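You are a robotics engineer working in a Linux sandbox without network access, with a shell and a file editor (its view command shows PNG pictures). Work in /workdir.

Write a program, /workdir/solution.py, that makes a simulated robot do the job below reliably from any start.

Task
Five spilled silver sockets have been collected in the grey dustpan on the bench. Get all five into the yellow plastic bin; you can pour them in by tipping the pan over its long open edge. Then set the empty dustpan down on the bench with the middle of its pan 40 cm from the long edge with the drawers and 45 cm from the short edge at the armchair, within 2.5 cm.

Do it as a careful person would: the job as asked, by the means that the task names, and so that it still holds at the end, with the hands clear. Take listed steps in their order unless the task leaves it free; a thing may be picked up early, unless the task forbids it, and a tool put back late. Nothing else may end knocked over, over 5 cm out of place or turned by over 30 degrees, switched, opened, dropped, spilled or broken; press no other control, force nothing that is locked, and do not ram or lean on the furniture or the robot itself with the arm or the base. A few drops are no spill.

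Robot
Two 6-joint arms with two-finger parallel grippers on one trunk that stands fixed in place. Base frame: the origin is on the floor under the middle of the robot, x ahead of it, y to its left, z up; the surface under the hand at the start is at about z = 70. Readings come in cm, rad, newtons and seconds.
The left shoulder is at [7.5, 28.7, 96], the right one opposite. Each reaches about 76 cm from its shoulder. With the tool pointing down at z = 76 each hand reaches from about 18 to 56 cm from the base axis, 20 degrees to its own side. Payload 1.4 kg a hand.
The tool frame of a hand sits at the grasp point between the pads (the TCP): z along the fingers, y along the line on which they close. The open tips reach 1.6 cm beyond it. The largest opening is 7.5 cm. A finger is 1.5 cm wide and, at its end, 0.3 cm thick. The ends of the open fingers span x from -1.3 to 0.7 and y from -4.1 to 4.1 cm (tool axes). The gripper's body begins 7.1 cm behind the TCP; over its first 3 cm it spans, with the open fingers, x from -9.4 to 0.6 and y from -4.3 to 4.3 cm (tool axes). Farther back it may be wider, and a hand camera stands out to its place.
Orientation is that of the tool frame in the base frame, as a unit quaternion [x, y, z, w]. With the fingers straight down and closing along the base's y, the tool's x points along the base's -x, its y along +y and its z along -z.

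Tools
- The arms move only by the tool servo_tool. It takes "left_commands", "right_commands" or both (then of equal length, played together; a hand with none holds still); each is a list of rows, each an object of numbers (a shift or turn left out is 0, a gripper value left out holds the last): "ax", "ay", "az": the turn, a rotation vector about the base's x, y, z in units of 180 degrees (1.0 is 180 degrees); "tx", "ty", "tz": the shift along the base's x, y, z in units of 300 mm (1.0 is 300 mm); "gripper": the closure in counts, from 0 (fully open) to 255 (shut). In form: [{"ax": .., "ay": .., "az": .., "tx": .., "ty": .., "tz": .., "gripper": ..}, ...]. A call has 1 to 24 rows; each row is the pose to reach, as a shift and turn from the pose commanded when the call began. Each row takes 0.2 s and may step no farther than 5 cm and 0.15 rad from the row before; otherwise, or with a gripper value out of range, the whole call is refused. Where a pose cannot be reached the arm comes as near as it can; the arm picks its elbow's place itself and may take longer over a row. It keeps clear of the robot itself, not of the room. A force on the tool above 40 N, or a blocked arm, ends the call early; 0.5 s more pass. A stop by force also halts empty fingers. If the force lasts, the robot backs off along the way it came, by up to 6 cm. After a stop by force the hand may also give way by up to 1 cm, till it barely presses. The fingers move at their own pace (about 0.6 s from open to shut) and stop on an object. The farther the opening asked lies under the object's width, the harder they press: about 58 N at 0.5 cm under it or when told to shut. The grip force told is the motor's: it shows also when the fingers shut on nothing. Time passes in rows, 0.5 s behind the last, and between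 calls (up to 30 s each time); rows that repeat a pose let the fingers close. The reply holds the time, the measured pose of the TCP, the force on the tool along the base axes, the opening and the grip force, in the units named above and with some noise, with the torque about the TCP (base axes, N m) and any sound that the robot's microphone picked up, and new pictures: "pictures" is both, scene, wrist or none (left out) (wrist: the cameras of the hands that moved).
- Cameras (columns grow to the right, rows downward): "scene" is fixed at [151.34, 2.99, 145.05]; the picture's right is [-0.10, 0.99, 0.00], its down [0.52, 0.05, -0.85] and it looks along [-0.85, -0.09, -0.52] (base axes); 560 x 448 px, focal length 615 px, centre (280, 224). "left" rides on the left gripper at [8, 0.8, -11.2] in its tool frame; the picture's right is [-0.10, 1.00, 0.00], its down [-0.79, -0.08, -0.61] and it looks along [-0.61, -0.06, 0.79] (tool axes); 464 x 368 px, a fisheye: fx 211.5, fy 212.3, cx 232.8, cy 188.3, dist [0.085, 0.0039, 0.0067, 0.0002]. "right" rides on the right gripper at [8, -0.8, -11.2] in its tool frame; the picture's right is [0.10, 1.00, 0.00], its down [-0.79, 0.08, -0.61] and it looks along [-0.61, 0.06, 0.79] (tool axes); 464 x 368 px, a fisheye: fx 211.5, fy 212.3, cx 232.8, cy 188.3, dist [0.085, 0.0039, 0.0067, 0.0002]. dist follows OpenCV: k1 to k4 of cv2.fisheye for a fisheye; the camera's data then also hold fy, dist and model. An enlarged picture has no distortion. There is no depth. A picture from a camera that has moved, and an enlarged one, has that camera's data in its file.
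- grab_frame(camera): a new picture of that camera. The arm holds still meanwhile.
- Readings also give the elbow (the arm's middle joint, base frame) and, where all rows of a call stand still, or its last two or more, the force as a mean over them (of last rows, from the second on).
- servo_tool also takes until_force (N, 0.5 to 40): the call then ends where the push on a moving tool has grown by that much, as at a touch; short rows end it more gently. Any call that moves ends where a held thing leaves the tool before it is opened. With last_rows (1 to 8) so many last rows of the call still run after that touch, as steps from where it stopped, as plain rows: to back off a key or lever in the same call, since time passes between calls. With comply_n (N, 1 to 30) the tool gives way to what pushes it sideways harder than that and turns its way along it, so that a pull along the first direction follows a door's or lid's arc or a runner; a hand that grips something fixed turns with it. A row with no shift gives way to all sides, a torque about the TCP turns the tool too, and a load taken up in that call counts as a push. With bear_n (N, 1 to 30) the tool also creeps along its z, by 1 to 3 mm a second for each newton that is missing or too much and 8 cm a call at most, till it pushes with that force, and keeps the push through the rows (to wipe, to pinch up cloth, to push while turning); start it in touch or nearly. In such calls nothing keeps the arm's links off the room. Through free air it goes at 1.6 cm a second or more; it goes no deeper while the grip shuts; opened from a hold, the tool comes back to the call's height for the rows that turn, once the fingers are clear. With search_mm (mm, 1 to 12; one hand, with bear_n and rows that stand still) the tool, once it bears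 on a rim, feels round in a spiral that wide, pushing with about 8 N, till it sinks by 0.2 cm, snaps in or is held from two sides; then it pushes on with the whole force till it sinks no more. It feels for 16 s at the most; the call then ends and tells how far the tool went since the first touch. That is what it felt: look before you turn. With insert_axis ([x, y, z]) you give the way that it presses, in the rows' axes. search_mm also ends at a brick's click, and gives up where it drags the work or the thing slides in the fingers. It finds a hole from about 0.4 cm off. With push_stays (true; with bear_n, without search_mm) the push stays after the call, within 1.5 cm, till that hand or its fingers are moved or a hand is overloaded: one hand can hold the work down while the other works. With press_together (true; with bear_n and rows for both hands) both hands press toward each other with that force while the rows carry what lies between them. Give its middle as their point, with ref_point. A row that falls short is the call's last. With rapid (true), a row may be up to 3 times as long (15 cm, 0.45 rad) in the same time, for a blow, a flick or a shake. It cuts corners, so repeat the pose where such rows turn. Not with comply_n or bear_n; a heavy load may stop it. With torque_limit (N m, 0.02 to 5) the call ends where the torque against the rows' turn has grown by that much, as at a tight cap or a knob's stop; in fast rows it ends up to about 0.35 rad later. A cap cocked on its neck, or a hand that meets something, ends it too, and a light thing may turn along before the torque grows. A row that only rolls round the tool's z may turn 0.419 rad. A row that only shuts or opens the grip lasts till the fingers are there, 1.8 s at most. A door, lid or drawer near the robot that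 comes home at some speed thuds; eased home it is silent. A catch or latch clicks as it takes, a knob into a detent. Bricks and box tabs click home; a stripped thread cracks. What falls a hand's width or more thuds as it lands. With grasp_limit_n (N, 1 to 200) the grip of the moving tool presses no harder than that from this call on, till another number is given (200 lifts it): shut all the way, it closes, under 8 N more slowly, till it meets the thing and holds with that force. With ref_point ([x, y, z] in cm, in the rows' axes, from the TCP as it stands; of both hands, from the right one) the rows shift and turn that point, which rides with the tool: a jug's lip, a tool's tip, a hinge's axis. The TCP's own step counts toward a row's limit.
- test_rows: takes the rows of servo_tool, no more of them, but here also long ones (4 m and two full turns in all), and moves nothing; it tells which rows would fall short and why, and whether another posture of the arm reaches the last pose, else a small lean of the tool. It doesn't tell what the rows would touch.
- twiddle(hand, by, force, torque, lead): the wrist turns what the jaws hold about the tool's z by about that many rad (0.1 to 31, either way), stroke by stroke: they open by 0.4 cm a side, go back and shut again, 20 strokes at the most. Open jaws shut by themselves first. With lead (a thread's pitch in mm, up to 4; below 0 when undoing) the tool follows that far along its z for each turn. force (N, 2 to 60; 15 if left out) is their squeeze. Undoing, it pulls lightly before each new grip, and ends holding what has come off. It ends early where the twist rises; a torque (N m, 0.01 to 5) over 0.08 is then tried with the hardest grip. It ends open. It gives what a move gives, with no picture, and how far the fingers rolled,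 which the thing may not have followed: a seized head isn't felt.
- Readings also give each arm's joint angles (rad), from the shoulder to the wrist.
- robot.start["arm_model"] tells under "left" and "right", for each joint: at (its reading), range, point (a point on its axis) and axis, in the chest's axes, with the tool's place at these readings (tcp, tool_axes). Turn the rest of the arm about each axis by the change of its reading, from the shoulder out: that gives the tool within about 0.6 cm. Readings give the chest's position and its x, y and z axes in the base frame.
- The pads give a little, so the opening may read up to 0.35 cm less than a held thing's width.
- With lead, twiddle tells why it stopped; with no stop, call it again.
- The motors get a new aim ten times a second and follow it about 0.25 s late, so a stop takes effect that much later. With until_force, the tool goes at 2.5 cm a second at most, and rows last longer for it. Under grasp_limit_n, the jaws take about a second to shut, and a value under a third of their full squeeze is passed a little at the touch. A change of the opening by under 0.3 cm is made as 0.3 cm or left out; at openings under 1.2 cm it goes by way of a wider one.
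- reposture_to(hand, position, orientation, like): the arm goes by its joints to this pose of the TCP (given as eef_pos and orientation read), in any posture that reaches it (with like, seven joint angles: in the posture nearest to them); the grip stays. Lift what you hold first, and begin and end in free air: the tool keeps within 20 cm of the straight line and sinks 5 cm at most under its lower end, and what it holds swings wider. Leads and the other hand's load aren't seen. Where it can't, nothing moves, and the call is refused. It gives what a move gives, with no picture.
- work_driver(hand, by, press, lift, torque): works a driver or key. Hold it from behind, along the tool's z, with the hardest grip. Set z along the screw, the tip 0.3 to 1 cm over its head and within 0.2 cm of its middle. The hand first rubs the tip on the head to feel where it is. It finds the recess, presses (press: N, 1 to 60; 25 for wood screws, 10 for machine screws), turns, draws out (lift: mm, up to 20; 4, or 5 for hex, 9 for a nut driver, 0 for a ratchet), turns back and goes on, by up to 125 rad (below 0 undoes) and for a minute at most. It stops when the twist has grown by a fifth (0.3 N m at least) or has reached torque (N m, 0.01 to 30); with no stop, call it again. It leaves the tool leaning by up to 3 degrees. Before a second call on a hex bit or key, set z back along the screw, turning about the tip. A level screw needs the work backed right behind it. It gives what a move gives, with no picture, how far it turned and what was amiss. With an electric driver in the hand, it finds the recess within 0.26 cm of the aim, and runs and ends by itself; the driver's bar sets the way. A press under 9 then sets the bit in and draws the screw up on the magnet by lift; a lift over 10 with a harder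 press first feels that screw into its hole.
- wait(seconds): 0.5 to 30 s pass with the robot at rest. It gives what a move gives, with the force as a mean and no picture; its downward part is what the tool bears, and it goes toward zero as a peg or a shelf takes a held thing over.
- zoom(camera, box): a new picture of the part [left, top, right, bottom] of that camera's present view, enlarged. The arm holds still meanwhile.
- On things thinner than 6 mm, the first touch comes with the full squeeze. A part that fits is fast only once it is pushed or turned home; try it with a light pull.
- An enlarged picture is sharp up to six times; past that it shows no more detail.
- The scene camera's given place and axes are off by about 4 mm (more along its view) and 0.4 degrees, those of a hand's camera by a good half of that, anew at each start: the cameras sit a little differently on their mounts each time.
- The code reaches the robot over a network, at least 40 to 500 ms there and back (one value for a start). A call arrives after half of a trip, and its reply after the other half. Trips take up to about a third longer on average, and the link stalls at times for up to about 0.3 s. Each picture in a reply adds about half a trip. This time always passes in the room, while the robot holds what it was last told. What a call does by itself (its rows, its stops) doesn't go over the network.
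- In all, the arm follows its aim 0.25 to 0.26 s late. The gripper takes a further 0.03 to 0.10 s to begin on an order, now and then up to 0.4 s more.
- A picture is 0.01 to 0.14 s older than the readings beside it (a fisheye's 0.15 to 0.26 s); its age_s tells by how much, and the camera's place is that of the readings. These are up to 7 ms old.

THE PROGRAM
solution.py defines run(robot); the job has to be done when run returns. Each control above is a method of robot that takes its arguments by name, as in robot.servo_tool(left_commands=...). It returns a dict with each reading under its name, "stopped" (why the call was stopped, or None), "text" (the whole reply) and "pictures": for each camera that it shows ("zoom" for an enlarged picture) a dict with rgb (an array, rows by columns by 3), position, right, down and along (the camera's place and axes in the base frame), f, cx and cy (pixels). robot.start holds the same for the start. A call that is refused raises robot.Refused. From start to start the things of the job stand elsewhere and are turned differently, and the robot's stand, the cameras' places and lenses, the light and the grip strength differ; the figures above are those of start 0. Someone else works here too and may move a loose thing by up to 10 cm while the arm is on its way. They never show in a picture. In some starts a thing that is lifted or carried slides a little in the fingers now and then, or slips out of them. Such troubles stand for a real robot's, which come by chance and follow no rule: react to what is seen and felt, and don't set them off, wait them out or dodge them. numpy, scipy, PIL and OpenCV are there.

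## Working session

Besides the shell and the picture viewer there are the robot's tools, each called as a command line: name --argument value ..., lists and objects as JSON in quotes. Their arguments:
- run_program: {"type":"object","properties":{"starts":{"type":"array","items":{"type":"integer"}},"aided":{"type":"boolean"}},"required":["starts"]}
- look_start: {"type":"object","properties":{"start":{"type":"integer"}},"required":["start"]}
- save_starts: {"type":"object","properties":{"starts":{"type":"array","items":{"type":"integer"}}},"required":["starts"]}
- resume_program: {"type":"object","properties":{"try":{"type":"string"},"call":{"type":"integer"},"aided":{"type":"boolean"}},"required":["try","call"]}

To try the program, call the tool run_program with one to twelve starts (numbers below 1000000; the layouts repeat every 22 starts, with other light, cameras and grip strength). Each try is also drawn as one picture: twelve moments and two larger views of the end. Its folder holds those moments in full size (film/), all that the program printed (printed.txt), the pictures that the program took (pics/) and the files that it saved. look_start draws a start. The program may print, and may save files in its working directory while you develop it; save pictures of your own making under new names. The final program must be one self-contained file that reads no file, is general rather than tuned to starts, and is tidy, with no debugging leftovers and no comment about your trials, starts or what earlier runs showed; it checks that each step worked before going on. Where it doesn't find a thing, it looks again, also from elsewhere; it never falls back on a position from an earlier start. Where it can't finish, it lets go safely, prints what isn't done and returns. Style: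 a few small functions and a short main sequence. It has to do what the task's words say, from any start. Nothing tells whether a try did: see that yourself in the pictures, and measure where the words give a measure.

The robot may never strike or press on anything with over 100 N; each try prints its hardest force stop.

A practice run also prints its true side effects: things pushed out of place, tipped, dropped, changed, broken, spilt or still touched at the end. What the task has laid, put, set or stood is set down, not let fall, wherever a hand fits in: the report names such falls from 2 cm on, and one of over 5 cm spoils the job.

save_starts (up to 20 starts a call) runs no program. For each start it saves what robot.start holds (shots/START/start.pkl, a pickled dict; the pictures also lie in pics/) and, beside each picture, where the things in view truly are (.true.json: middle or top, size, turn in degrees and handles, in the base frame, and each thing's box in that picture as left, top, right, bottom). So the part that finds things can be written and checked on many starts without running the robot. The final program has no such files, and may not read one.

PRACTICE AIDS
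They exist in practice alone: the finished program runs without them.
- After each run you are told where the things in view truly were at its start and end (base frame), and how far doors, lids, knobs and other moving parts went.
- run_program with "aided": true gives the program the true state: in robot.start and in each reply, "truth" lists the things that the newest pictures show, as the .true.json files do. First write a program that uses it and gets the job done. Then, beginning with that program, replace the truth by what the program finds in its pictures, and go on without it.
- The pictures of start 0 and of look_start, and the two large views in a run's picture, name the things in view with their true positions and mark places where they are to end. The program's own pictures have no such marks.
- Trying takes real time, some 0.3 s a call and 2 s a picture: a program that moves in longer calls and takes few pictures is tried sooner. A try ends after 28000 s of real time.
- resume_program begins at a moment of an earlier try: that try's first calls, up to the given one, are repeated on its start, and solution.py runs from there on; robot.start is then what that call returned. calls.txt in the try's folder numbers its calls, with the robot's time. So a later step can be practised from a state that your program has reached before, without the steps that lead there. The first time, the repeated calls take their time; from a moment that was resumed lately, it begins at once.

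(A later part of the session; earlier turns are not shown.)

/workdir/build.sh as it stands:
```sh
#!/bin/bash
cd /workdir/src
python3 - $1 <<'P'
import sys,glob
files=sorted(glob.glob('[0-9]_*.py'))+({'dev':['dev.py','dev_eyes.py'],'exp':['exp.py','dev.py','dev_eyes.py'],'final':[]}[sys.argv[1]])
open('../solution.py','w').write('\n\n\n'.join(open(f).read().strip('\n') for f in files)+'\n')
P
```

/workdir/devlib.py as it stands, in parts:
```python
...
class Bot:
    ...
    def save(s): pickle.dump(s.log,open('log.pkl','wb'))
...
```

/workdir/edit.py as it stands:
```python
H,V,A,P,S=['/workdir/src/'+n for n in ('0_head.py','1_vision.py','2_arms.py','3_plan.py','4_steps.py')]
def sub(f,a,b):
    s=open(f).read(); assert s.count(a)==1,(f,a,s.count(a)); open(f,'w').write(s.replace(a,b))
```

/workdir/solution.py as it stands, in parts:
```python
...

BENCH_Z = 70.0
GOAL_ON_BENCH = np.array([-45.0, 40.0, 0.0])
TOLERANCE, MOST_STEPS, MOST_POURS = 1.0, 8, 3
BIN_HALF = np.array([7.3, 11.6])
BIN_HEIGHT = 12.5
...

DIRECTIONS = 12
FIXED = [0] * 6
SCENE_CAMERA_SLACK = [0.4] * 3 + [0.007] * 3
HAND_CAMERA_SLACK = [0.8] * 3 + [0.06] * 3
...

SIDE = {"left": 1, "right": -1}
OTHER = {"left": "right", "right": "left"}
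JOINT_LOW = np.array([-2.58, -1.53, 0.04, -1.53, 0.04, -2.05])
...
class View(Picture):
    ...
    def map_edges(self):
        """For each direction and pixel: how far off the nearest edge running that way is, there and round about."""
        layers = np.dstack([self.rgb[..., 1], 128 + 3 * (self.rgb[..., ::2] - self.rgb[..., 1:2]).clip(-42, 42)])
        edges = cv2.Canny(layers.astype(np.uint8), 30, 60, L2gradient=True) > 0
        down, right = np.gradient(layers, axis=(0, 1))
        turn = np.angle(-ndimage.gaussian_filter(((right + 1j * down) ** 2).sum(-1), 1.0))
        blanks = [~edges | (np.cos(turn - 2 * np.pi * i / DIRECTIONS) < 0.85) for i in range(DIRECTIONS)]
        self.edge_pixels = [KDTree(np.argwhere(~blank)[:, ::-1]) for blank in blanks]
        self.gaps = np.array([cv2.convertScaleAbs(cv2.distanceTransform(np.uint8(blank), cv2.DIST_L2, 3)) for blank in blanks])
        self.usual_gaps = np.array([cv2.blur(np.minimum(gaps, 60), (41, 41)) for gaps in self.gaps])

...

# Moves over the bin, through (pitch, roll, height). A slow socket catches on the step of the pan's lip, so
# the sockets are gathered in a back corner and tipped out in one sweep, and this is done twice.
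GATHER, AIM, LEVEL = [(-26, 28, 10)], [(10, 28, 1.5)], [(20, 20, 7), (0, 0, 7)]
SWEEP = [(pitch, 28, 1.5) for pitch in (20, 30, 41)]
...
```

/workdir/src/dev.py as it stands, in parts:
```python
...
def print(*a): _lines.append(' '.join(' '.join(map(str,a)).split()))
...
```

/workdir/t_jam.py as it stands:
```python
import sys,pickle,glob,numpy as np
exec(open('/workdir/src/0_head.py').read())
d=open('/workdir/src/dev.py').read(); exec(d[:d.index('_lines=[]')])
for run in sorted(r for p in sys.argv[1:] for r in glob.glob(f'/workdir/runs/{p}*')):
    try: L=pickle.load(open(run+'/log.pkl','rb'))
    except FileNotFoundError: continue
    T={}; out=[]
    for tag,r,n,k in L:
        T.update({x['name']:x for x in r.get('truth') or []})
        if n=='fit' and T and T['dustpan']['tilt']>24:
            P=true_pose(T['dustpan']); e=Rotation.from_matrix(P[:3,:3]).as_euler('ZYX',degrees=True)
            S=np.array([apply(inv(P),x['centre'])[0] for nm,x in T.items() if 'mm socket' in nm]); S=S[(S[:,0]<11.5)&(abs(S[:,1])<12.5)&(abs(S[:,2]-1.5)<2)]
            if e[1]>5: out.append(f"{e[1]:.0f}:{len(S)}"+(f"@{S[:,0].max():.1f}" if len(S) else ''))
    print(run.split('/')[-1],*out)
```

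```bash
cd /workdir && python3 summ.py 025; python3 t_jam.py 025 | cut -c1-200; ./build.sh final; wc solution.py; python3 -m pyflakes solution.py; awk 'length>125{print FILENAME": "FNR": "length}' solution.py
```

```text
025_start49 maxerr 0.5cm 3deg goalerr [0.2 0.4] inbin 5 F 10 spots 0.16 [0.28 0.17 0.16] grasps 3 thuds 3 notseen 0 reach 0 tool [-0.3 -1.7 -1.1 -0.9 -0.2 0.2]
     Trouble: forced drop from 9
025_start57 maxerr 0.7cm 4deg goalerr [0.1 0.1] inbin 5 F 10 spots 0.14 [0.25 0.14 0.15] grasps 3 thuds 3 notseen 0 reach 0 tool [-0.8 0.6 0.6 2.4 -1.7 -2.5]
     Trouble: forced drop from 7
025_start63 maxerr 0.2cm 2deg goalerr [-0.3  0.3] inbin 5 F 9 spots 0.11 [0.12 0.18 0.25] grasps 2 thuds 4 notseen 0 reach 0 tool [-0.9 0.3 -0.5 2.2 2. 2.2]
     Trouble: forced drop from 7
025_start88 maxerr 0.5cm 5deg goalerr [-0.6  0.7] inbin 5 F 9 spots 0.11 [0.14 0.11 0.34] grasps 2 thuds 3 notseen 2 reach 0 tool [-0.1 -2. -1.6 -2.9 -1.5 0.1]
     Trouble: forced drop from 7
025_start91 maxerr 0.6cm 2deg goalerr [0.2 0.6] inbin 5 F 9 spots 0.12 [0.37 0.12 0.12] grasps 3 thuds 4 notseen 0 reach 0 tool [ 0.7 -1.1 -0.5 0.4 2.7 -0.8]
     Trouble: forced drop from 7
025_start95 maxerr 0.5cm 3deg goalerr [0.2 0.5] inbin 5 F 16 spots 0.12 [0.21 0.14 0.12] grasps 3 thuds 5 notseen 0 reach 0 tool [ 1. -0.6 -0.3 0.2 -0.2 -1.8]
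     Trouble: forced drop from 12
025_start49 9:5@-4.4 38:0 11:0 38:0
025_start57 7:5@-4.4 37:0 8:0 39:0
025_start63 9:5@-1.7 39:0 10:0 39:0
025_start88 9:5@-4.1 38:0 11:0 41:0
025_start91 10:5@-6.2 40:0 11:0 41:0
025_start95 10:5@-5.8 40:0 10:0 40:0
  743  4505 37082 solution.py
solution.py: 228: 127
python3.13: No module named pyflakes
```

```bash
cd /workdir && cat > e1.py <<'E'
from edit import *
sub(V,'''        self.gaps = np.array([cv2.convertScaleAbs(cv2.distanceTransform(np.uint8(blank), cv2.DIST_L2, 3)) for blank in blanks])
''','''        distances = [cv2.distanceTransform(np.uint8(blank), cv2.DIST_L2, 3) for blank in blanks]
        self.gaps = np.array([cv2.convertScaleAbs(distance) for distance in distances])
''')
sub(H,'''BENCH_Z = 70.0
GOAL_ON_BENCH = np.array([-45.0, 40.0, 0.0])
TOLERANCE, MOST_STEPS, MOST_POURS = 1.0, 8, 3
BIN_HALF''','''# The job
BENCH_Z = 70.0
GOAL_ON_BENCH = np.array([-45.0, 40.0, 0.0])
TOLERANCE, MOST_STEPS, MOST_POURS = 1.0, 8, 3

# The things' sizes, the open fingers' play round a grip, and the heights passed on the way down to it
BIN_HALF''')
sub(H,'''
DIRECTIONS = 12
''','''
# Edge directions told apart, and how far a pose may be from the expected one (shift in cm, turn in rad)
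DIRECTIONS = 12
''')
sub(H,'''
SIDE = {''','''
# The robot's build, and joint angles at which the hand cameras overlook the bench
SIDE = {''')
sub(P,'''# Moves over the bin, through (pitch, roll, height). A slow socket catches on the step of the pan's lip, so
# the sockets are gathered in a back corner and tipped out in one sweep, and this is done twice.
''','''# Moves over the bin, through (pitch, roll, height). The sockets are gathered in a back corner and tipped out
# in one sweep, which gives them a run-up over the pan's lip; a second round clears any that stayed behind.
''')
E
python3 e1.py; ./build.sh final; python3 - <<'E'
import re,ast,collections
s=open('/workdir/solution.py').read(); t=ast.parse(s)
c=collections.Counter(re.findall(r'[A-Za-z_]\w*',s))
names={n.name for n in ast.walk(t) if isinstance(n,(ast.FunctionDef,ast.ClassDef))}|{n.id for n in ast.walk(t) if isinstance(n,ast.Name) and isinstance(n.ctx,ast.Store)}|{n.attr for n in ast.walk(t) if isinstance(n,ast.Attribute) and isinstance(n.ctx,ast.Store)}
print('unused',[n for n in names if c[n]<2]); print([w for w in ('truth','open(','pickle','save') if w in s]); exec(s,{})
E
rm -rf src_bak4; cp -r src src_bak4
```

```text
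unused ['__enter__', '__exit__']
[]
```

run_program --starts '[2200,3301,4402,5503,6604,7705,8806,9907,11008,12109,13210]'

```text
start 2200: the program ran to its end; ended at 121 s after 77 calls; force stops 0; side effects: none; picture: runs/026_start2200/film.png
truly, at the start (base frame, cm): 19 mm socket middle [39.6, 7.1, 71.8], turned -45.0 degrees; parts bin middle [61.7, -24.2, 76.2], turned 4.0 degrees; 17 mm socket middle [45.2, 7.1, 71.8], turned -45.0 degrees; 13 mm socket middle [39.6, 12.7, 71.7], turned -45.0 degrees; 10 mm socket middle [39.6, 1.4, 71.8], turned -45.0 degrees; 8 mm socket middle [33.9, 7.1, 71.7], turned -45.0 degrees; dustpan middle [36.9, 9.7, 73.2], turned -45.0 degrees; repair bench top top [79.2, 11.3, 70.0], turned -45.0 degrees; lever paddle middle [18.5, 32.6, 70.7], turned -45.0 degrees; worn castor middle [54.1, 36.6, 122.9], turned -45.0 degrees; worn castor wheel middle [54.3, 36.4, 124.5], turned to -0.0 degrees (shut 0.0, open 360.0); steel parts dish middle [3.5, 31.8, 72.1], turned -45.0 degrees; tool drawer middle [17.9, 26.9, 59.1], slid to 0.0 (shut 0.0, open 33.0)
truly, at the end (base frame, cm): parts bin middle [61.8, -24.2, 76.2], turned 4.0 degrees; dustpan middle [59.2, 17.2, 73.2], turned -30.0 degrees; repair bench top top [79.2, 11.3, 70.0], turned -45.0 degrees; worn castor middle [54.1, 36.6, 122.9], turned -45.0 degrees; worn castor wheel middle [54.3, 36.4, 124.5], turned to -0.0 degrees (shut 0.0, open 360.0); lever paddle middle [18.5, 32.6, 70.7], turned -45.0 degrees; steel parts dish middle [3.5, 31.8, 72.1], turned -45.0 degrees
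truly, parts that move: worn castor wheel turns from 0 (shut) to 360 (open) degrees: -0 at the start, -0 to -0 on the way, -0 at the end; tool drawer slides from 0 (shut) to 330 (open) mm: 0 at the start, 0 to 0 on the way, 0 at the end; parts drawer slides from 0 (shut) to 330 (open) mm: 0 at the start, 0 to 0 on the way, 0 at the end; third castor wheel turns from 0 (shut) to 360 (open) degrees: -0 at the start, -0 to -0 on the way, -0 at the end; spray bottle trigger turns from 0 (shut) to 20 (open) degrees: -0 at the start, -0 to -0 on the way, -0 at the end
The dustpan is emptied over the bin.
The dustpan is at the asked place.

start 3301: the program ran to its end; ended at 116 s after 73 calls; force stops 0; side effects: none; picture: runs/026_start3301/film.png
truly, at the start (base frame, cm): 19 mm socket middle [39.6, 7.1, 71.8], turned -45.0 degrees; parts bin middle [62.0, -23.3, 76.2], turned -124.0 degrees; 17 mm socket middle [45.2, 7.1, 71.8], turned -45.0 degrees; 13 mm socket middle [39.6, 12.7, 71.7], turned -45.0 degrees; 10 mm socket middle [39.6, 1.4, 71.8], turned -45.0 degrees; 8 mm socket middle [33.9, 7.1, 71.7], turned -45.0 degrees; dustpan middle [36.9, 9.7, 73.2], turned -45.0 degrees; repair bench top top [79.2, 11.3, 70.0], turned -45.0 degrees; lever paddle middle [18.5, 32.6, 70.7], turned -45.0 degrees; worn castor middle [54.1, 36.6, 122.9], turned -45.0 degrees; worn castor wheel middle [54.3, 36.4, 124.5], turned to -0.0 degrees (shut 0.0, open 360.0); steel parts dish middle [3.5, 31.8, 72.1], turned -45.0 degrees
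truly, at the end (base frame, cm): parts bin middle [62.1, -23.3, 76.2], turned -124.0 degrees; 17 mm socket middle [64.7, -30.4, 71.4], turned 108.0 degrees; 10 mm socket middle [60.2, -24.8, 71.2], turned 40.0 degrees; dustpan middle [59.2, 16.9, 73.2], turned -31.0 degrees; repair bench top top [79.2, 11.3, 70.0], turned -45.0 degrees; worn castor middle [54.1, 36.6, 122.9], turned -45.0 degrees; worn castor wheel middle [54.3, 36.4, 124.5], turned to -0.0 degrees (shut 0.0, open 360.0); lever paddle middle [18.5, 32.6, 70.7], turned -45.0 degrees; steel parts dish middle [3.5, 31.8, 72.1], turned -45.0 degrees
truly, parts that move: worn castor wheel turns from 0 (shut) to 360 (open) degrees: -0 at the start, -0 to -0 on the way, -0 at the end; tool drawer slides from 0 (shut) to 330 (open) mm: 0 at the start, 0 to 0 on the way, 0 at the end; parts drawer slides from 0 (shut) to 330 (open) mm: 0 at the start, 0 to 0 on the way, 0 at the end; third castor wheel turns from 0 (shut) to 360 (open) degrees: -0 at the start, -0 to -0 on the way, -0 at the end; spray bottle trigger turns from 0 (shut) to 20 (open) degrees: -0 at the start, -0 to -0 on the way, -0 at the end
The dustpan is emptied over the bin.
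The dustpan is at the asked place.

start 4402: the program ran to its end; ended at 102 s after 73 calls; force stops 0; side effects: none; picture: runs/026_start4402/film.png
truly, at the start (base frame, cm): 19 mm socket middle [39.6, 7.1, 71.8], turned -45.0 degrees; parts bin middle [59.0, -19.2, 76.2], turned -28.0 degrees; 17 mm socket middle [45.2, 7.1, 71.8], turned -45.0 degrees; 13 mm socket middle [39.6, 12.7, 71.7], turned -45.0 degrees; 10 mm socket middle [39.6, 1.4, 71.8], turned -45.0 degrees; 8 mm socket middle [33.9, 7.1, 71.7], turned -45.0 degrees; dustpan middle [36.9, 9.7, 73.2], turned -45.0 degrees; repair bench top top [79.2, 11.3, 70.0], turned -45.0 degrees; lever paddle middle [18.5, 32.6, 70.7], turned -45.0 degrees; worn castor middle [54.1, 36.6, 122.9], turned -45.0 degrees; worn castor wheel middle [54.3, 36.4, 124.5], turned to -0.0 degrees (shut 0.0, open 360.0); steel parts dish middle [3.5, 31.8, 72.1], turned -45.0 degrees; tool drawer middle [17.9, 26.9, 59.1], slid to 0.0 (shut 0.0, open 33.0)
truly, at the end (base frame, cm): parts bin middle [59.2, -19.2, 76.2], turned -27.0 degrees; 10 mm socket middle [61.9, -26.5, 71.8], turned 29.0 degrees; dustpan middle [57.5, 17.9, 73.2], turned -26.0 degrees; repair bench top top [79.2, 11.3, 70.0], turned -45.0 degrees; worn castor middle [54.1, 36.6, 122.9], turned -45.0 degrees; worn castor wheel middle [54.3, 36.4, 124.5], turned to -0.0 degrees (shut 0.0, open 360.0); lever paddle middle [18.5, 32.6, 70.7], turned -45.0 degrees; steel parts dish middle [3.5, 31.8, 72.1], turned -45.0 degrees
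truly, parts that move: worn castor wheel turns from 0 (shut) to 360 (open) degrees: -0 at the start, -0 to -0 on the way, -0 at the end; tool drawer slides from 0 (shut) to 330 (open) mm: 0 at the start, 0 to 0 on the way, 0 at the end; parts drawer slides from 0 (shut) to 330 (open) mm: 0 at the start, 0 to 0 on the way, 0 at the end; third castor wheel turns from 0 (shut) to 360 (open) degrees: -0 at the start, -0 to -0 on the way, -0 at the end
The dustpan is emptied over the bin.
The dustpan is at the asked place.

start 5503: the program ran to its end; ended at 146 s after 108 calls; force stops 0; side effects: none; picture: runs/026_start5503/film.png
truly, at the start (base frame, cm): 19 mm socket middle [43.1, 3.6, 71.8], turned -45.0 degrees; parts bin middle [58.1, -20.4, 76.2], turned 142.0 degrees; 17 mm socket middle [48.8, 3.6, 71.8], turned -45.0 degrees; 13 mm socket middle [43.1, 9.2, 71.7], turned -45.0 degrees; 10 mm socket middle [43.1, -2.1, 71.8], turned -45.0 degrees; 8 mm socket middle [37.5, 3.6, 71.7], turned -45.0 degrees; dustpan middle [40.5, 6.2, 73.2], turned -45.0 degrees; repair bench top top [82.7, 7.8, 70.0], turned -45.0 degrees; lever paddle middle [22.0, 29.1, 70.7], turned -45.0 degrees; steel parts dish middle [7.1, 28.3, 72.1], turned -45.0 degrees; tool drawer middle [21.4, 23.4, 59.1], slid to 0.0 (shut 0.0, open 33.0)
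truly, at the end (base frame, cm): parts bin middle [58.2, -20.5, 76.2], turned 142.0 degrees; 13 mm socket middle [58.2, -20.0, 71.2], turned -66.0 degrees; 10 mm socket middle [58.3, -23.9, 71.2], turned -166.0 degrees; 8 mm socket middle [62.5, -21.5, 71.3], turned -144.0 degrees; dustpan middle [62.0, 13.7, 73.2], turned -31.0 degrees; repair bench top top [82.7, 7.8, 70.0], turned -45.0 degrees; third castor wheel middle [28.7, 48.0, 124.5], turned to -0.0 degrees (shut 0.0, open 360.0); lever paddle middle [22.0, 29.1, 70.7], turned -45.0 degrees; worn castor wheel middle [57.9, 32.9, 124.5], turned to -0.0 degrees (shut 0.0, open 360.0); steel parts dish middle [7.1, 28.3, 72.1], turned -45.0 degrees; sponge middle [10.6, 46.0, 71.6]
truly, parts that move: tool drawer slides from 0 (shut) to 330 (open) mm: 0 at the start, 0 to 0 on the way, 0 at the end; worn castor wheel turns from 0 (shut) to 360 (open) degrees: -0 at the start, -0 to -0 on the way, -0 at the end; third castor wheel turns from 0 (shut) to 360 (open) degrees: -0 at the start, -0 to -0 on the way, -0 at the end; parts drawer slides from 0 (shut) to 330 (open) mm: 0 at the start, 0 to 0 on the way, 0 at the end; raised staple slides from 0 (shut) to 4 (open) mm: 0 at the start, 0 to 0 on the way, 0 at the end; gas lift socket turns from 0 (shut) to 12 (open) degrees: -0 at the start, -0 to -0 on the way, -0 at the end
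The dustpan is emptied over the bin.
The dustpan is at the asked place.

start 6604: the program ran to its end; ended at 130 s after 108 calls; force stops 0; side effects: none; picture: runs/026_start6604/film.png
truly, at the start (base frame, cm): 19 mm socket middle [43.1, 3.6, 71.8], turned -45.0 degrees; parts bin middle [61.2, -22.6, 76.2], turned -69.0 degrees; 17 mm socket middle [48.8, 3.6, 71.8], turned -45.0 degrees; 13 mm socket middle [43.1, 9.2, 71.7], turned -45.0 degrees; 10 mm socket middle [43.1, -2.1, 71.8], turned -45.0 degrees; 8 mm socket middle [37.5, 3.6, 71.7], turned -45.0 degrees; dustpan middle [40.5, 6.2, 73.2], turned -45.0 degrees; repair bench top top [82.7, 7.8, 70.0], turned -45.0 degrees; lever paddle middle [22.0, 29.1, 70.7], turned -45.0 degrees; tool drawer middle [21.4, 23.4, 59.1], slid to 0.0 (shut 0.0, open 33.0)
truly, at the end (base frame, cm): 19 mm socket middle [64.8, -15.9, 71.8], turned 108.0 degrees; parts bin middle [61.3, -22.7, 76.2], turned -69.0 degrees; 17 mm socket middle [70.1, -18.0, 71.8], turned -177.0 degrees; 13 mm socket middle [65.3, -24.6, 71.2], turned -31.0 degrees; 10 mm socket middle [61.7, -28.7, 71.2], turned 107.0 degrees; 8 mm socket middle [70.0, -23.8, 71.2], turned -6.0 degrees; dustpan middle [62.2, 14.5, 73.2], turned -30.0 degrees; repair bench top top [82.7, 7.8, 70.0], turned -45.0 degrees; third castor wheel middle [28.7, 48.0, 124.5], turned to -0.0 degrees (shut 0.0, open 360.0); lever paddle middle [22.0, 29.1, 70.7], turned -45.0 degrees; worn castor middle [57.6, 33.1, 122.9], turned -45.0 degrees; worn castor wheel middle [57.9, 32.9, 124.5], turned to -0.0 degrees (shut 0.0, open 360.0); sponge middle [10.6, 46.0, 71.6]
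truly, parts that move: tool drawer slides from 0 (shut) to 330 (open) mm: 0 at the start, 0 to 0 on the way, 0 at the end; worn castor wheel turns from 0 (shut) to 360 (open) degrees: -0 at the start, -0 to -0 on the way, -0 at the end; third castor wheel turns from 0 (shut) to 360 (open) degrees: -0 at the start, -0 to -0 on the way, -0 at the end; parts drawer slides from 0 (shut) to 330 (open) mm: 0 at the start, 0 to 0 on the way, 0 at the end; raised staple slides from 0 (shut) to 4 (open) mm: 0 at the start, 0 to 0 on the way, 0 at the end; gas lift socket turns from 0 (shut) to 12 (open) degrees: -0 at the start, -0 to -0 on the way, -0 at the end
The dustpan is emptied over the bin.
The dustpan is at the asked place.

start 7705: the program ran to its end; ended at 132 s after 108 calls; force stops 0; side effects: none; picture: runs/026_start7705/film.png
truly, at the start (base frame, cm): 19 mm socket middle [43.1, 3.6, 71.8], turned -45.0 degrees; parts bin middle [65.3, -24.4, 76.2], turned -122.0 degrees; 17 mm socket middle [48.8, 3.6, 71.8], turned -45.0 degrees; 13 mm socket middle [43.1, 9.2, 71.7], turned -45.0 degrees; 10 mm socket middle [43.1, -2.1, 71.8], turned -45.0 degrees; 8 mm socket middle [37.5, 3.6, 71.7], turned -45.0 degrees; dustpan middle [40.5, 6.2, 73.2], turned -45.0 degrees; repair bench top top [82.7, 7.8, 70.0], turned -45.0 degrees; lever paddle middle [22.0, 29.1, 70.7], turned -45.0 degrees; steel parts dish middle [7.1, 28.3, 72.1], turned -45.0 degrees
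truly, at the end (base frame, cm): parts bin middle [65.3, -24.4, 76.2], turned -122.0 degrees; 10 mm socket middle [72.5, -24.9, 71.2], turned 10.0 degrees; dustpan middle [62.7, 14.7, 73.2], turned -41.0 degrees; repair bench top top [82.7, 7.8, 70.0], turned -45.0 degrees; third castor wheel middle [28.7, 48.0, 124.5], turned to -0.0 degrees (shut 0.0, open 360.0); worn castor wheel middle [57.9, 32.9, 124.5], turned to -0.0 degrees (shut 0.0, open 360.0); lever paddle middle [22.0, 29.1, 70.7], turned -45.0 degrees; steel parts dish middle [7.1, 28.3, 72.1], turned -45.0 degrees
truly, parts that move: worn castor wheel turns from 0 (shut) to 360 (open) degrees: -0 at the start, -0 to -0 on the way, -0 at the end; third castor wheel turns from 0 (shut) to 360 (open) degrees: -0 at the start, -0 to -0 on the way, -0 at the end; tool drawer slides from 0 (shut) to 330 (open) mm: 0 at the start, 0 to 0 on the way, 0 at the end; parts drawer slides from 0 (shut) to 330 (open) mm: 0 at the start, 0 to 0 on the way, 0 at the end; spray bottle trigger turns from 0 (shut) to 20 (open) degrees: -0 at the start, -0 to -0 on the way, -0 at the end; gas lift socket turns from 0 (shut) to 12 (open) degrees: -0 at the start, -0 to -0 on the way, -0 at the end; gas lift column slides from 0 (shut) to 100 (open) mm: 69.2 at the start, 69.2 to 69.2 on the way, 69.2 at the end
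The dustpan is emptied over the bin.
The dustpan is at the asked place.

start 8806: the program ran to its end; ended at 171 s after 108 calls; force stops 0; side effects: none; picture: runs/026_start8806/film.png
truly, at the start (base frame, cm): 19 mm socket middle [39.6, 7.1, 71.8], turned -45.0 degrees; parts bin middle [59.8, -20.8, 76.2], turned -140.0 degrees; 17 mm socket middle [45.2, 7.1, 71.8], turned -45.0 degrees; 13 mm socket middle [39.6, 12.8, 71.7], turned -45.0 degrees; 10 mm socket middle [39.6, 1.4, 71.8], turned -45.0 degrees; 8 mm socket middle [33.9, 7.1, 71.7], turned -45.0 degrees; dustpan middle [36.9, 9.8, 73.2], turned -45.0 degrees; repair bench top top [79.2, 11.3, 70.0], turned -45.0 degrees; lever paddle middle [18.5, 32.6, 70.7], turned -45.0 degrees; worn castor middle [54.1, 36.6, 122.9], turned -45.0 degrees; worn castor wheel middle [54.3, 36.4, 124.5], turned to -0.0 degrees (shut 0.0, open 360.0); steel parts dish middle [3.5, 31.8, 72.1], turned -45.0 degrees
truly, at the end (base frame, cm): parts bin middle [59.9, -20.8, 76.2], turned -140.0 degrees; 13 mm socket middle [62.7, -22.6, 71.2], turned -110.0 degrees; 8 mm socket middle [57.3, -26.6, 71.3], turned -126.0 degrees; dustpan middle [59.8, 18.4, 73.2], turned -41.0 degrees; repair bench top top [79.2, 11.3, 70.0], turned -45.0 degrees; worn castor middle [54.1, 36.6, 122.9], turned -45.0 degrees; worn castor wheel middle [54.3, 36.4, 124.5], turned to -0.0 degrees (shut 0.0, open 360.0); lever paddle middle [18.5, 32.6, 70.7], turned -45.0 degrees; steel parts dish middle [3.5, 31.8, 72.1], turned -45.0 degrees
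truly, parts that move: worn castor wheel turns from 0 (shut) to 360 (open) degrees: -0 at the start, -0 to -0 on the way, -0 at the end; tool drawer slides from 0 (shut) to 330 (open) mm: 0 at the start, 0 to 0 on the way, 0 at the end; parts drawer slides from 0 (shut) to 330 (open) mm: 0 at the start, 0 to 0 on the way, 0 at the end; third castor wheel turns from 0 (shut) to 360 (open) degrees: -0 at the start, -0 to -0 on the way, -0 at the end; spray bottle trigger turns from 0 (shut) to 20 (open) degrees: -0 at the start, -0 to -0 on the way, -0 at the end; gas lift column slides from 0 (shut) to 100 (open) mm: 69.2 at the start, 69.2 to 69.2 on the way, 69.2 at the end; gas lift socket turns from 0 (shut) to 12 (open) degrees: -0 at the start, -0 to -0 on the way, -0 at the end
The dustpan is emptied over the bin.
The dustpan is at the asked place.

start 9907: the program ran to its end; ended at 131 s after 108 calls; force stops 0; side effects: none; picture: runs/026_start9907/film.png
truly, at the start (base frame, cm): 19 mm socket middle [43.1, 10.6, 71.8], turned -45.0 degrees; parts bin middle [61.9, -15.4, 76.2], turned -85.0 degrees; 17 mm socket middle [48.8, 10.6, 71.8], turned -45.0 degrees; 13 mm socket middle [43.1, 16.3, 71.7], turned -45.0 degrees; 10 mm socket middle [43.1, 5.0, 71.8], turned -45.0 degrees; 8 mm socket middle [37.5, 10.6, 71.7], turned -45.0 degrees; dustpan middle [40.5, 13.3, 73.2], turned -45.0 degrees; repair bench top top [82.7, 14.8, 70.0], turned -45.0 degrees; lever paddle middle [22.0, 36.2, 70.7], turned -45.0 degrees; steel parts dish middle [7.1, 35.4, 72.1], turned -45.0 degrees; tool drawer middle [21.4, 30.5, 59.1], slid to 0.0 (shut 0.0, open 33.0)
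truly, at the end (base frame, cm): 19 mm socket middle [71.8, -13.4, 71.5], turned -177.0 degrees; parts bin middle [62.0, -15.6, 76.2], turned -85.0 degrees; 17 mm socket middle [71.4, -16.9, 71.4], turned 63.0 degrees; 10 mm socket middle [70.3, -19.7, 71.2], turned -11.0 degrees; 8 mm socket middle [69.3, -14.1, 71.2], turned -14.0 degrees; dustpan middle [63.4, 21.5, 73.2], turned -41.0 degrees; repair bench top top [82.7, 14.8, 70.0], turned -45.0 degrees; lever paddle middle [22.0, 36.2, 70.7], turned -45.0 degrees; worn castor middle [57.6, 40.2, 122.9], turned -45.0 degrees; worn castor wheel middle [57.9, 39.9, 124.5], turned to -0.0 degrees (shut 0.0, open 360.0); steel parts dish middle [7.1, 35.4, 72.1], turned -45.0 degrees
truly, parts that move: tool drawer slides from 0 (shut) to 330 (open) mm: 0 at the start, 0 to 0 on the way, 0 at the end; worn castor wheel turns from 0 (shut) to 360 (open) degrees: -0 at the start, -0 to -0 on the way, -0 at the end; parts drawer slides from 0 (shut) to 330 (open) mm: 0 at the start, 0 to 0 on the way, 0 at the end; third castor wheel turns from 0 (shut) to 360 (open) degrees: -0 at the start, -0 to -0 on the way, -0 at the end; spray bottle trigger turns from 0 (shut) to 20 (open) degrees: -0 at the start, -0 to -0 on the way, -0 at the end; gas lift socket turns from 0 (shut) to 12 (open) degrees: -0 at the start, -0 to -0 on the way, -0 at the end
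The dustpan is emptied over the bin.
The dustpan is at the asked place.

start 11008: the program ran to its end; ended at 126 s after 108 calls; force stops 0; side effects: none; picture: runs/026_start11008/film.png
truly, at the start (base frame, cm): 19 mm socket middle [43.1, 3.5, 71.8], turned -45.0 degrees; parts bin middle [59.3, -23.4, 76.2], turned -136.0 degrees; 17 mm socket middle [48.8, 3.5, 71.8], turned -45.0 degrees; 13 mm socket middle [43.1, 9.2, 71.7], turned -45.0 degrees; 10 mm socket middle [43.1, -2.1, 71.8], turned -45.0 degrees; 8 mm socket middle [37.5, 3.5, 71.7], turned -45.0 degrees; dustpan middle [40.5, 6.2, 73.2], turned -45.0 degrees; repair bench top top [82.7, 7.8, 70.0], turned -45.0 degrees; lever paddle middle [22.0, 29.1, 70.7], turned -45.0 degrees; steel parts dish middle [7.1, 28.3, 72.1], turned -45.0 degrees; worn castor middle [57.6, 33.1, 122.9], turned -45.0 degrees; worn castor wheel middle [57.9, 32.8, 124.5], turned to -0.0 degrees (shut 0.0, open 360.0); tool drawer middle [21.4, 23.4, 59.1], slid to 0.0 (shut 0.0, open 33.0)
truly, at the end (base frame, cm): parts bin middle [59.5, -23.4, 76.2], turned -136.0 degrees; 17 mm socket middle [64.7, -20.8, 71.4], turned -176.0 degrees; 10 mm socket middle [66.1, -23.1, 71.8], turned -15.0 degrees; 8 mm socket middle [63.5, -30.9, 71.3], turned -76.0 degrees; dustpan middle [63.4, 15.2, 73.2], turned -45.0 degrees; repair bench top top [82.7, 7.8, 70.0], turned -45.0 degrees; third castor wheel middle [28.7, 48.0, 124.5], turned to -0.0 degrees (shut 0.0, open 360.0); worn castor wheel middle [57.9, 32.8, 124.5], turned to -0.0 degrees (shut 0.0, open 360.0); lever paddle middle [22.0, 29.1, 70.7], turned -45.0 degrees; steel parts dish middle [7.1, 28.3, 72.1], turned -45.0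 degrees
truly, parts that move: worn castor wheel turns from 0 (shut) to 360 (open) degrees: -0 at the start, -0 to -0 on the way, -0 at the end; tool drawer slides from 0 (shut) to 330 (open) mm: 0 at the start, 0 to 0 on the way, 0 at the end; third castor wheel turns from 0 (shut) to 360 (open) degrees: -0 at the start, -0 to -0 on the way, -0 at the end; parts drawer slides from 0 (shut) to 330 (open) mm: 0 at the start, 0 to 0 on the way, 0 at the end; spray bottle trigger turns from 0 (shut) to 20 (open) degrees: -0 at the start, -0 to -0 on the way, -0 at the end; gas lift column slides from 0 (shut) to 100 (open) mm: 69.2 at the start, 69.2 to 69.2 on the way, 69.2 at the end; gas lift socket turns from 0 (shut) to 12 (open) degrees: -0 at the start, -0 to -0 on the way, -0 at the end; tilt tension knob turns from 0 (shut) to 2160 (open) degrees: 720 at the start, 720 to 720 on the way, 720 at the end
The dustpan is emptied over the bin.
The dustpan is at the asked place.

start 12109: the program ran to its end; ended at 103 s after 73 calls; force stops 0; side effects: none; picture: runs/026_start12109/film.png
truly, at the start (base frame, cm): 19 mm socket middle [43.1, 3.6, 71.8], turned -45.0 degrees; parts bin middle [63.9, -29.3, 76.2], turned 127.0 degrees; 17 mm socket middle [48.8, 3.6, 71.8], turned -45.0 degrees; 13 mm socket middle [43.1, 9.2, 71.7], turned -45.0 degrees; 10 mm socket middle [43.1, -2.1, 71.8], turned -45.0 degrees; 8 mm socket middle [37.5, 3.6, 71.7], turned -45.0 degrees; dustpan middle [40.5, 6.2, 73.2], turned -45.0 degrees; repair bench top top [82.7, 7.8, 70.0], turned -45.0 degrees; lever paddle middle [22.0, 29.1, 70.7], turned -45.0 degrees; tool drawer middle [21.4, 23.4, 59.1], slid to 0.0 (shut 0.0, open 33.0)
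truly, at the end (base frame, cm): 19 mm socket middle [63.3, -27.0, 71.5], turned -63.0 degrees; parts bin middle [64.1, -29.6, 76.2], turned 127.0 degrees; 13 mm socket middle [65.0, -23.7, 71.2], turned 32.0 degrees; 8 mm socket middle [68.1, -30.9, 71.2], turned -85.0 degrees; dustpan middle [62.5, 13.9, 73.2], turned -35.0 degrees; repair bench top top [82.7, 7.8, 70.0], turned -45.0 degrees; third castor wheel middle [28.7, 48.0, 124.5], turned to -0.0 degrees (shut 0.0, open 360.0); lever paddle middle [22.0, 29.1, 70.7], turned -45.0 degrees; worn castor middle [57.6, 33.1, 122.9], turned -45.0 degrees; worn castor wheel middle [57.9, 32.9, 124.5], turned to -0.0 degrees (shut 0.0, open 360.0); sponge middle [10.6, 46.0, 71.6]
truly, parts that move: tool drawer slides from 0 (shut) to 330 (open) mm: 0 at the start, 0 to 0 on the way, 0 at the end; worn castor wheel turns from 0 (shut) to 360 (open) degrees: -0 at the start, -0 to -0 on the way, -0 at the end; third castor wheel turns from 0 (shut) to 360 (open) degrees: -0 at the start, -0 to -0 on the way, -0 at the end; parts drawer slides from 0 (shut) to 330 (open) mm: 0 at the start, 0 to 0 on the way, 0 at the end; spray bottle trigger turns from 0 (shut) to 20 (open) degrees: -0 at the start, -0 to -0 on the way, -0 at the end
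The dustpan is emptied over the bin.
The dustpan is at the asked place.

start 13210: the program ran to its end; ended at 142 s after 108 calls; force stops 0; side effects: none; picture: runs/026_start13210/film.png
truly, at the start (base frame, cm): 19 mm socket middle [43.1, 3.6, 71.8], turned -45.0 degrees; parts bin middle [61.5, -24.4, 76.2], turned -142.0 degrees; 17 mm socket middle [48.8, 3.6, 71.8], turned -45.0 degrees; 13 mm socket middle [43.1, 9.2, 71.7], turned -45.0 degrees; 10 mm socket middle [43.1, -2.1, 71.8], turned -45.0 degrees; 8 mm socket middle [37.5, 3.6, 71.7], turned -45.0 degrees; dustpan middle [40.5, 6.2, 73.2], turned -45.0 degrees; repair bench top top [82.7, 7.8, 70.0], turned -45.0 degrees; lever paddle middle [22.0, 29.1, 70.7], turned -45.0 degrees; steel parts dish middle [7.1, 28.3, 72.1], turned -45.0 degrees; tool drawer middle [21.4, 23.4, 59.1], slid to 0.0 (shut 0.0, open 33.0)
truly, at the end (base frame, cm): parts bin middle [61.6, -24.4, 76.2], turned -142.0 degrees; 10 mm socket middle [67.5, -26.4, 71.2], turned -61.0 degrees; 8 mm socket middle [65.2, -25.8, 71.2], turned 175.0 degrees; dustpan middle [63.7, 14.7, 73.2], turned -45.0 degrees; repair bench top top [82.7, 7.8, 70.0], turned -45.0 degrees; third castor wheel middle [28.7, 48.0, 124.5], turned to -0.0 degrees (shut 0.0, open 360.0); lever paddle middle [22.0, 29.1, 70.7], turned -45.0 degrees; worn castor middle [57.6, 33.1, 122.9], turned -45.0 degrees; worn castor wheel middle [57.9, 32.9, 124.5], turned to -0.0 degrees (shut 0.0, open 360.0); steel parts dish middle [7.1, 28.3, 72.1], turned -45.0 degrees; sponge middle [10.6, 46.0, 71.6]
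truly, parts that move: tool drawer slides from 0 (shut) to 330 (open) mm: 0 at the start, 0 to 0 on the way, 0 at the end; worn castor wheel turns from 0 (shut) to 360 (open) degrees: -0 at the start, -0 to -0 on the way, -0 at the end; third castor wheel turns from 0 (shut) to 360 (open) degrees: -0 at the start, -0 to -0 on the way, -0 at the end; parts drawer slides from 0 (shut) to 330 (open) mm: 0 at the start, 0 to 0 on the way, 0 at the end; spray bottle trigger turns from 0 (shut) to 20 (open) degrees: -0 at the start, -0 to -0 on the way, -0 at the end; gas lift column slides from 0 (shut) to 100 (open) mm: 69.2 at the start, 69.2 to 69.2 on the way, 69.2 at the end; gas lift socket turns from 0 (shut) to 12 (open) degrees: -0 at the start, -0 to -0 on the way, -0 at the end
The dustpan is emptied over the bin.
The dustpan is at the asked place.
```

```bash
cd /workdir && cat > meas.py <<'E'
import numpy as np,sys
R=lambda a:(lambda a:np.array([[np.cos(a),-np.sin(a)],[np.sin(a),np.cos(a)]]))(np.radians(a))
for l in sys.stdin:
    n,*v=l.split(); v=np.array(v,float); d,t,b,S=v[:3],v[3:6],v[6:9],v[9:].reshape(-1,2)
    p=R(t[2]).T@(d[:2]+R(d[2])@[5.8,0]-t[:2])-[32,-49]; s=(S-b[:2])@R(b[2])
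    print(n,f'from drawers {p[1]:.1f}, from armchair {-p[0]:.1f}, off {np.hypot(p[0]+45,p[1]-40):.1f}; listed sockets in bin {(abs(s)<[7,11.4]).all(1).sum()}/{len(S)}')
E
python3 meas.py <<'E'
2200 59.2 17.2 -30 79.2 11.3 -45 61.8 -24.2 4
3301 59.2 16.9 -31 79.2 11.3 -45 62.1 -23.3 -124 64.7 -30.4 60.2 -24.8
4402 57.5 17.9 -26 79.2 11.3 -45 59.2 -19.2 -27 61.9 -26.5
5503 62.0 13.7 -31 82.7 7.8 -45 58.2 -20.5 142 58.2 -20 58.3 -23.9 62.5 -21.5
6604 62.2 14.5 -30 82.7 7.8 -45 61.3 -22.7 -69 64.8 -15.9 70.1 -18 65.3 -24.6 61.7 -28.7 70 -23.8
7705 62.7 14.7 -41 82.7 7.8 -45 65.3 -24.4 -122 72.5 -24.9
8806 59.8 18.4 -41 79.2 11.3 -45 59.9 -20.8 -140 62.7 -22.6 57.3 -26.6
9907 63.4 21.5 -41 82.7 14.8 -45 62 -15.6 -85 71.8 -13.4 71.4 -16.9 70.3 -19.7 69.3 -14.1
11008 63.4 15.2 -45 82.7 7.8 -45 59.5 -23.4 -136 64.7 -20.8 66.1 -23.1 63.5 -30.9
12109 62.5 13.9 -35 82.7 7.8 -45 64.1 -29.6 127 63.3 -27 65 -23.7 68.1 -30.9
13210 63.7 14.7 -45 82.7 7.8 -45 61.6 -24.4 -142 67.5 -26.4 65.2 -25.8
E
ls runs/026_start2200/pics | tail -14
cat > ends.py <<'E'
import sys,glob
from PIL import Image,ImageDraw
runs=sorted(glob.glob(f'/workdir/runs/{sys.argv[1]}*')); W,H=520,330
out=Image.new('RGB',(W*3,H*((len(runs)+2)//3)))
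for i,r in enumerate(runs):
    x,y=W*(i%3),H*(i//3); P=sorted(glob.glob(r+'/pics/*.png'))
    sc=[p for p in P if p.endswith('_scene.png') and 'zoom' not in p][-1]; out.paste(Image.open(sc).resize((410,328)),(x,y))
    for j,p in enumerate([p for p in P if 'zoom' in p][-3:]): out.paste(Image.open(p).resize((110,110),Image.LANCZOS),(x+410,y+110*j))
    ImageDraw.Draw(out).text((x+3,y+3),r.split('start')[-1],fill='yellow')
out.save('/workdir/pics/m0.png')
E
python3 ends.py 026
```

```text
2200 from drawers 40.5, from armchair 44.7, off 0.6; listed sockets in bin 0/0
3301 from drawers 40.2, from armchair 44.5, off 0.6; listed sockets in bin 2/2
4402 from drawers 40.2, from armchair 46.5, off 1.5; listed sockets in bin 1/1
5503 from drawers 39.9, from armchair 45.2, off 0.2; listed sockets in bin 3/3
6604 from drawers 40.7, from armchair 45.6, off 1.0; listed sockets in bin 5/5
7705 from drawers 40.1, from armchair 45.2, off 0.3; listed sockets in bin 1/1
8806 from drawers 40.7, from armchair 45.0, off 0.7; listed sockets in bin 2/2
9907 from drawers 40.5, from armchair 44.6, off 0.6; listed sockets in bin 4/4
11008 from drawers 40.6, from armchair 45.1, off 0.6; listed sockets in bin 3/3
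12109 from drawers 40.0, from armchair 44.9, off 0.1; listed sockets in bin 3/3
13210 from drawers 40.4, from armchair 44.5, off 0.7; listed sockets in bin 2/2
074_left.json
074_left.png
080_scene.json
080_scene.png
081_left.json
081_left.png
082_right.json
082_right.png
083_zoom.json
083_zoom.png
084_zoom.json
084_zoom.png
085_zoom.json
085_zoom.png
```

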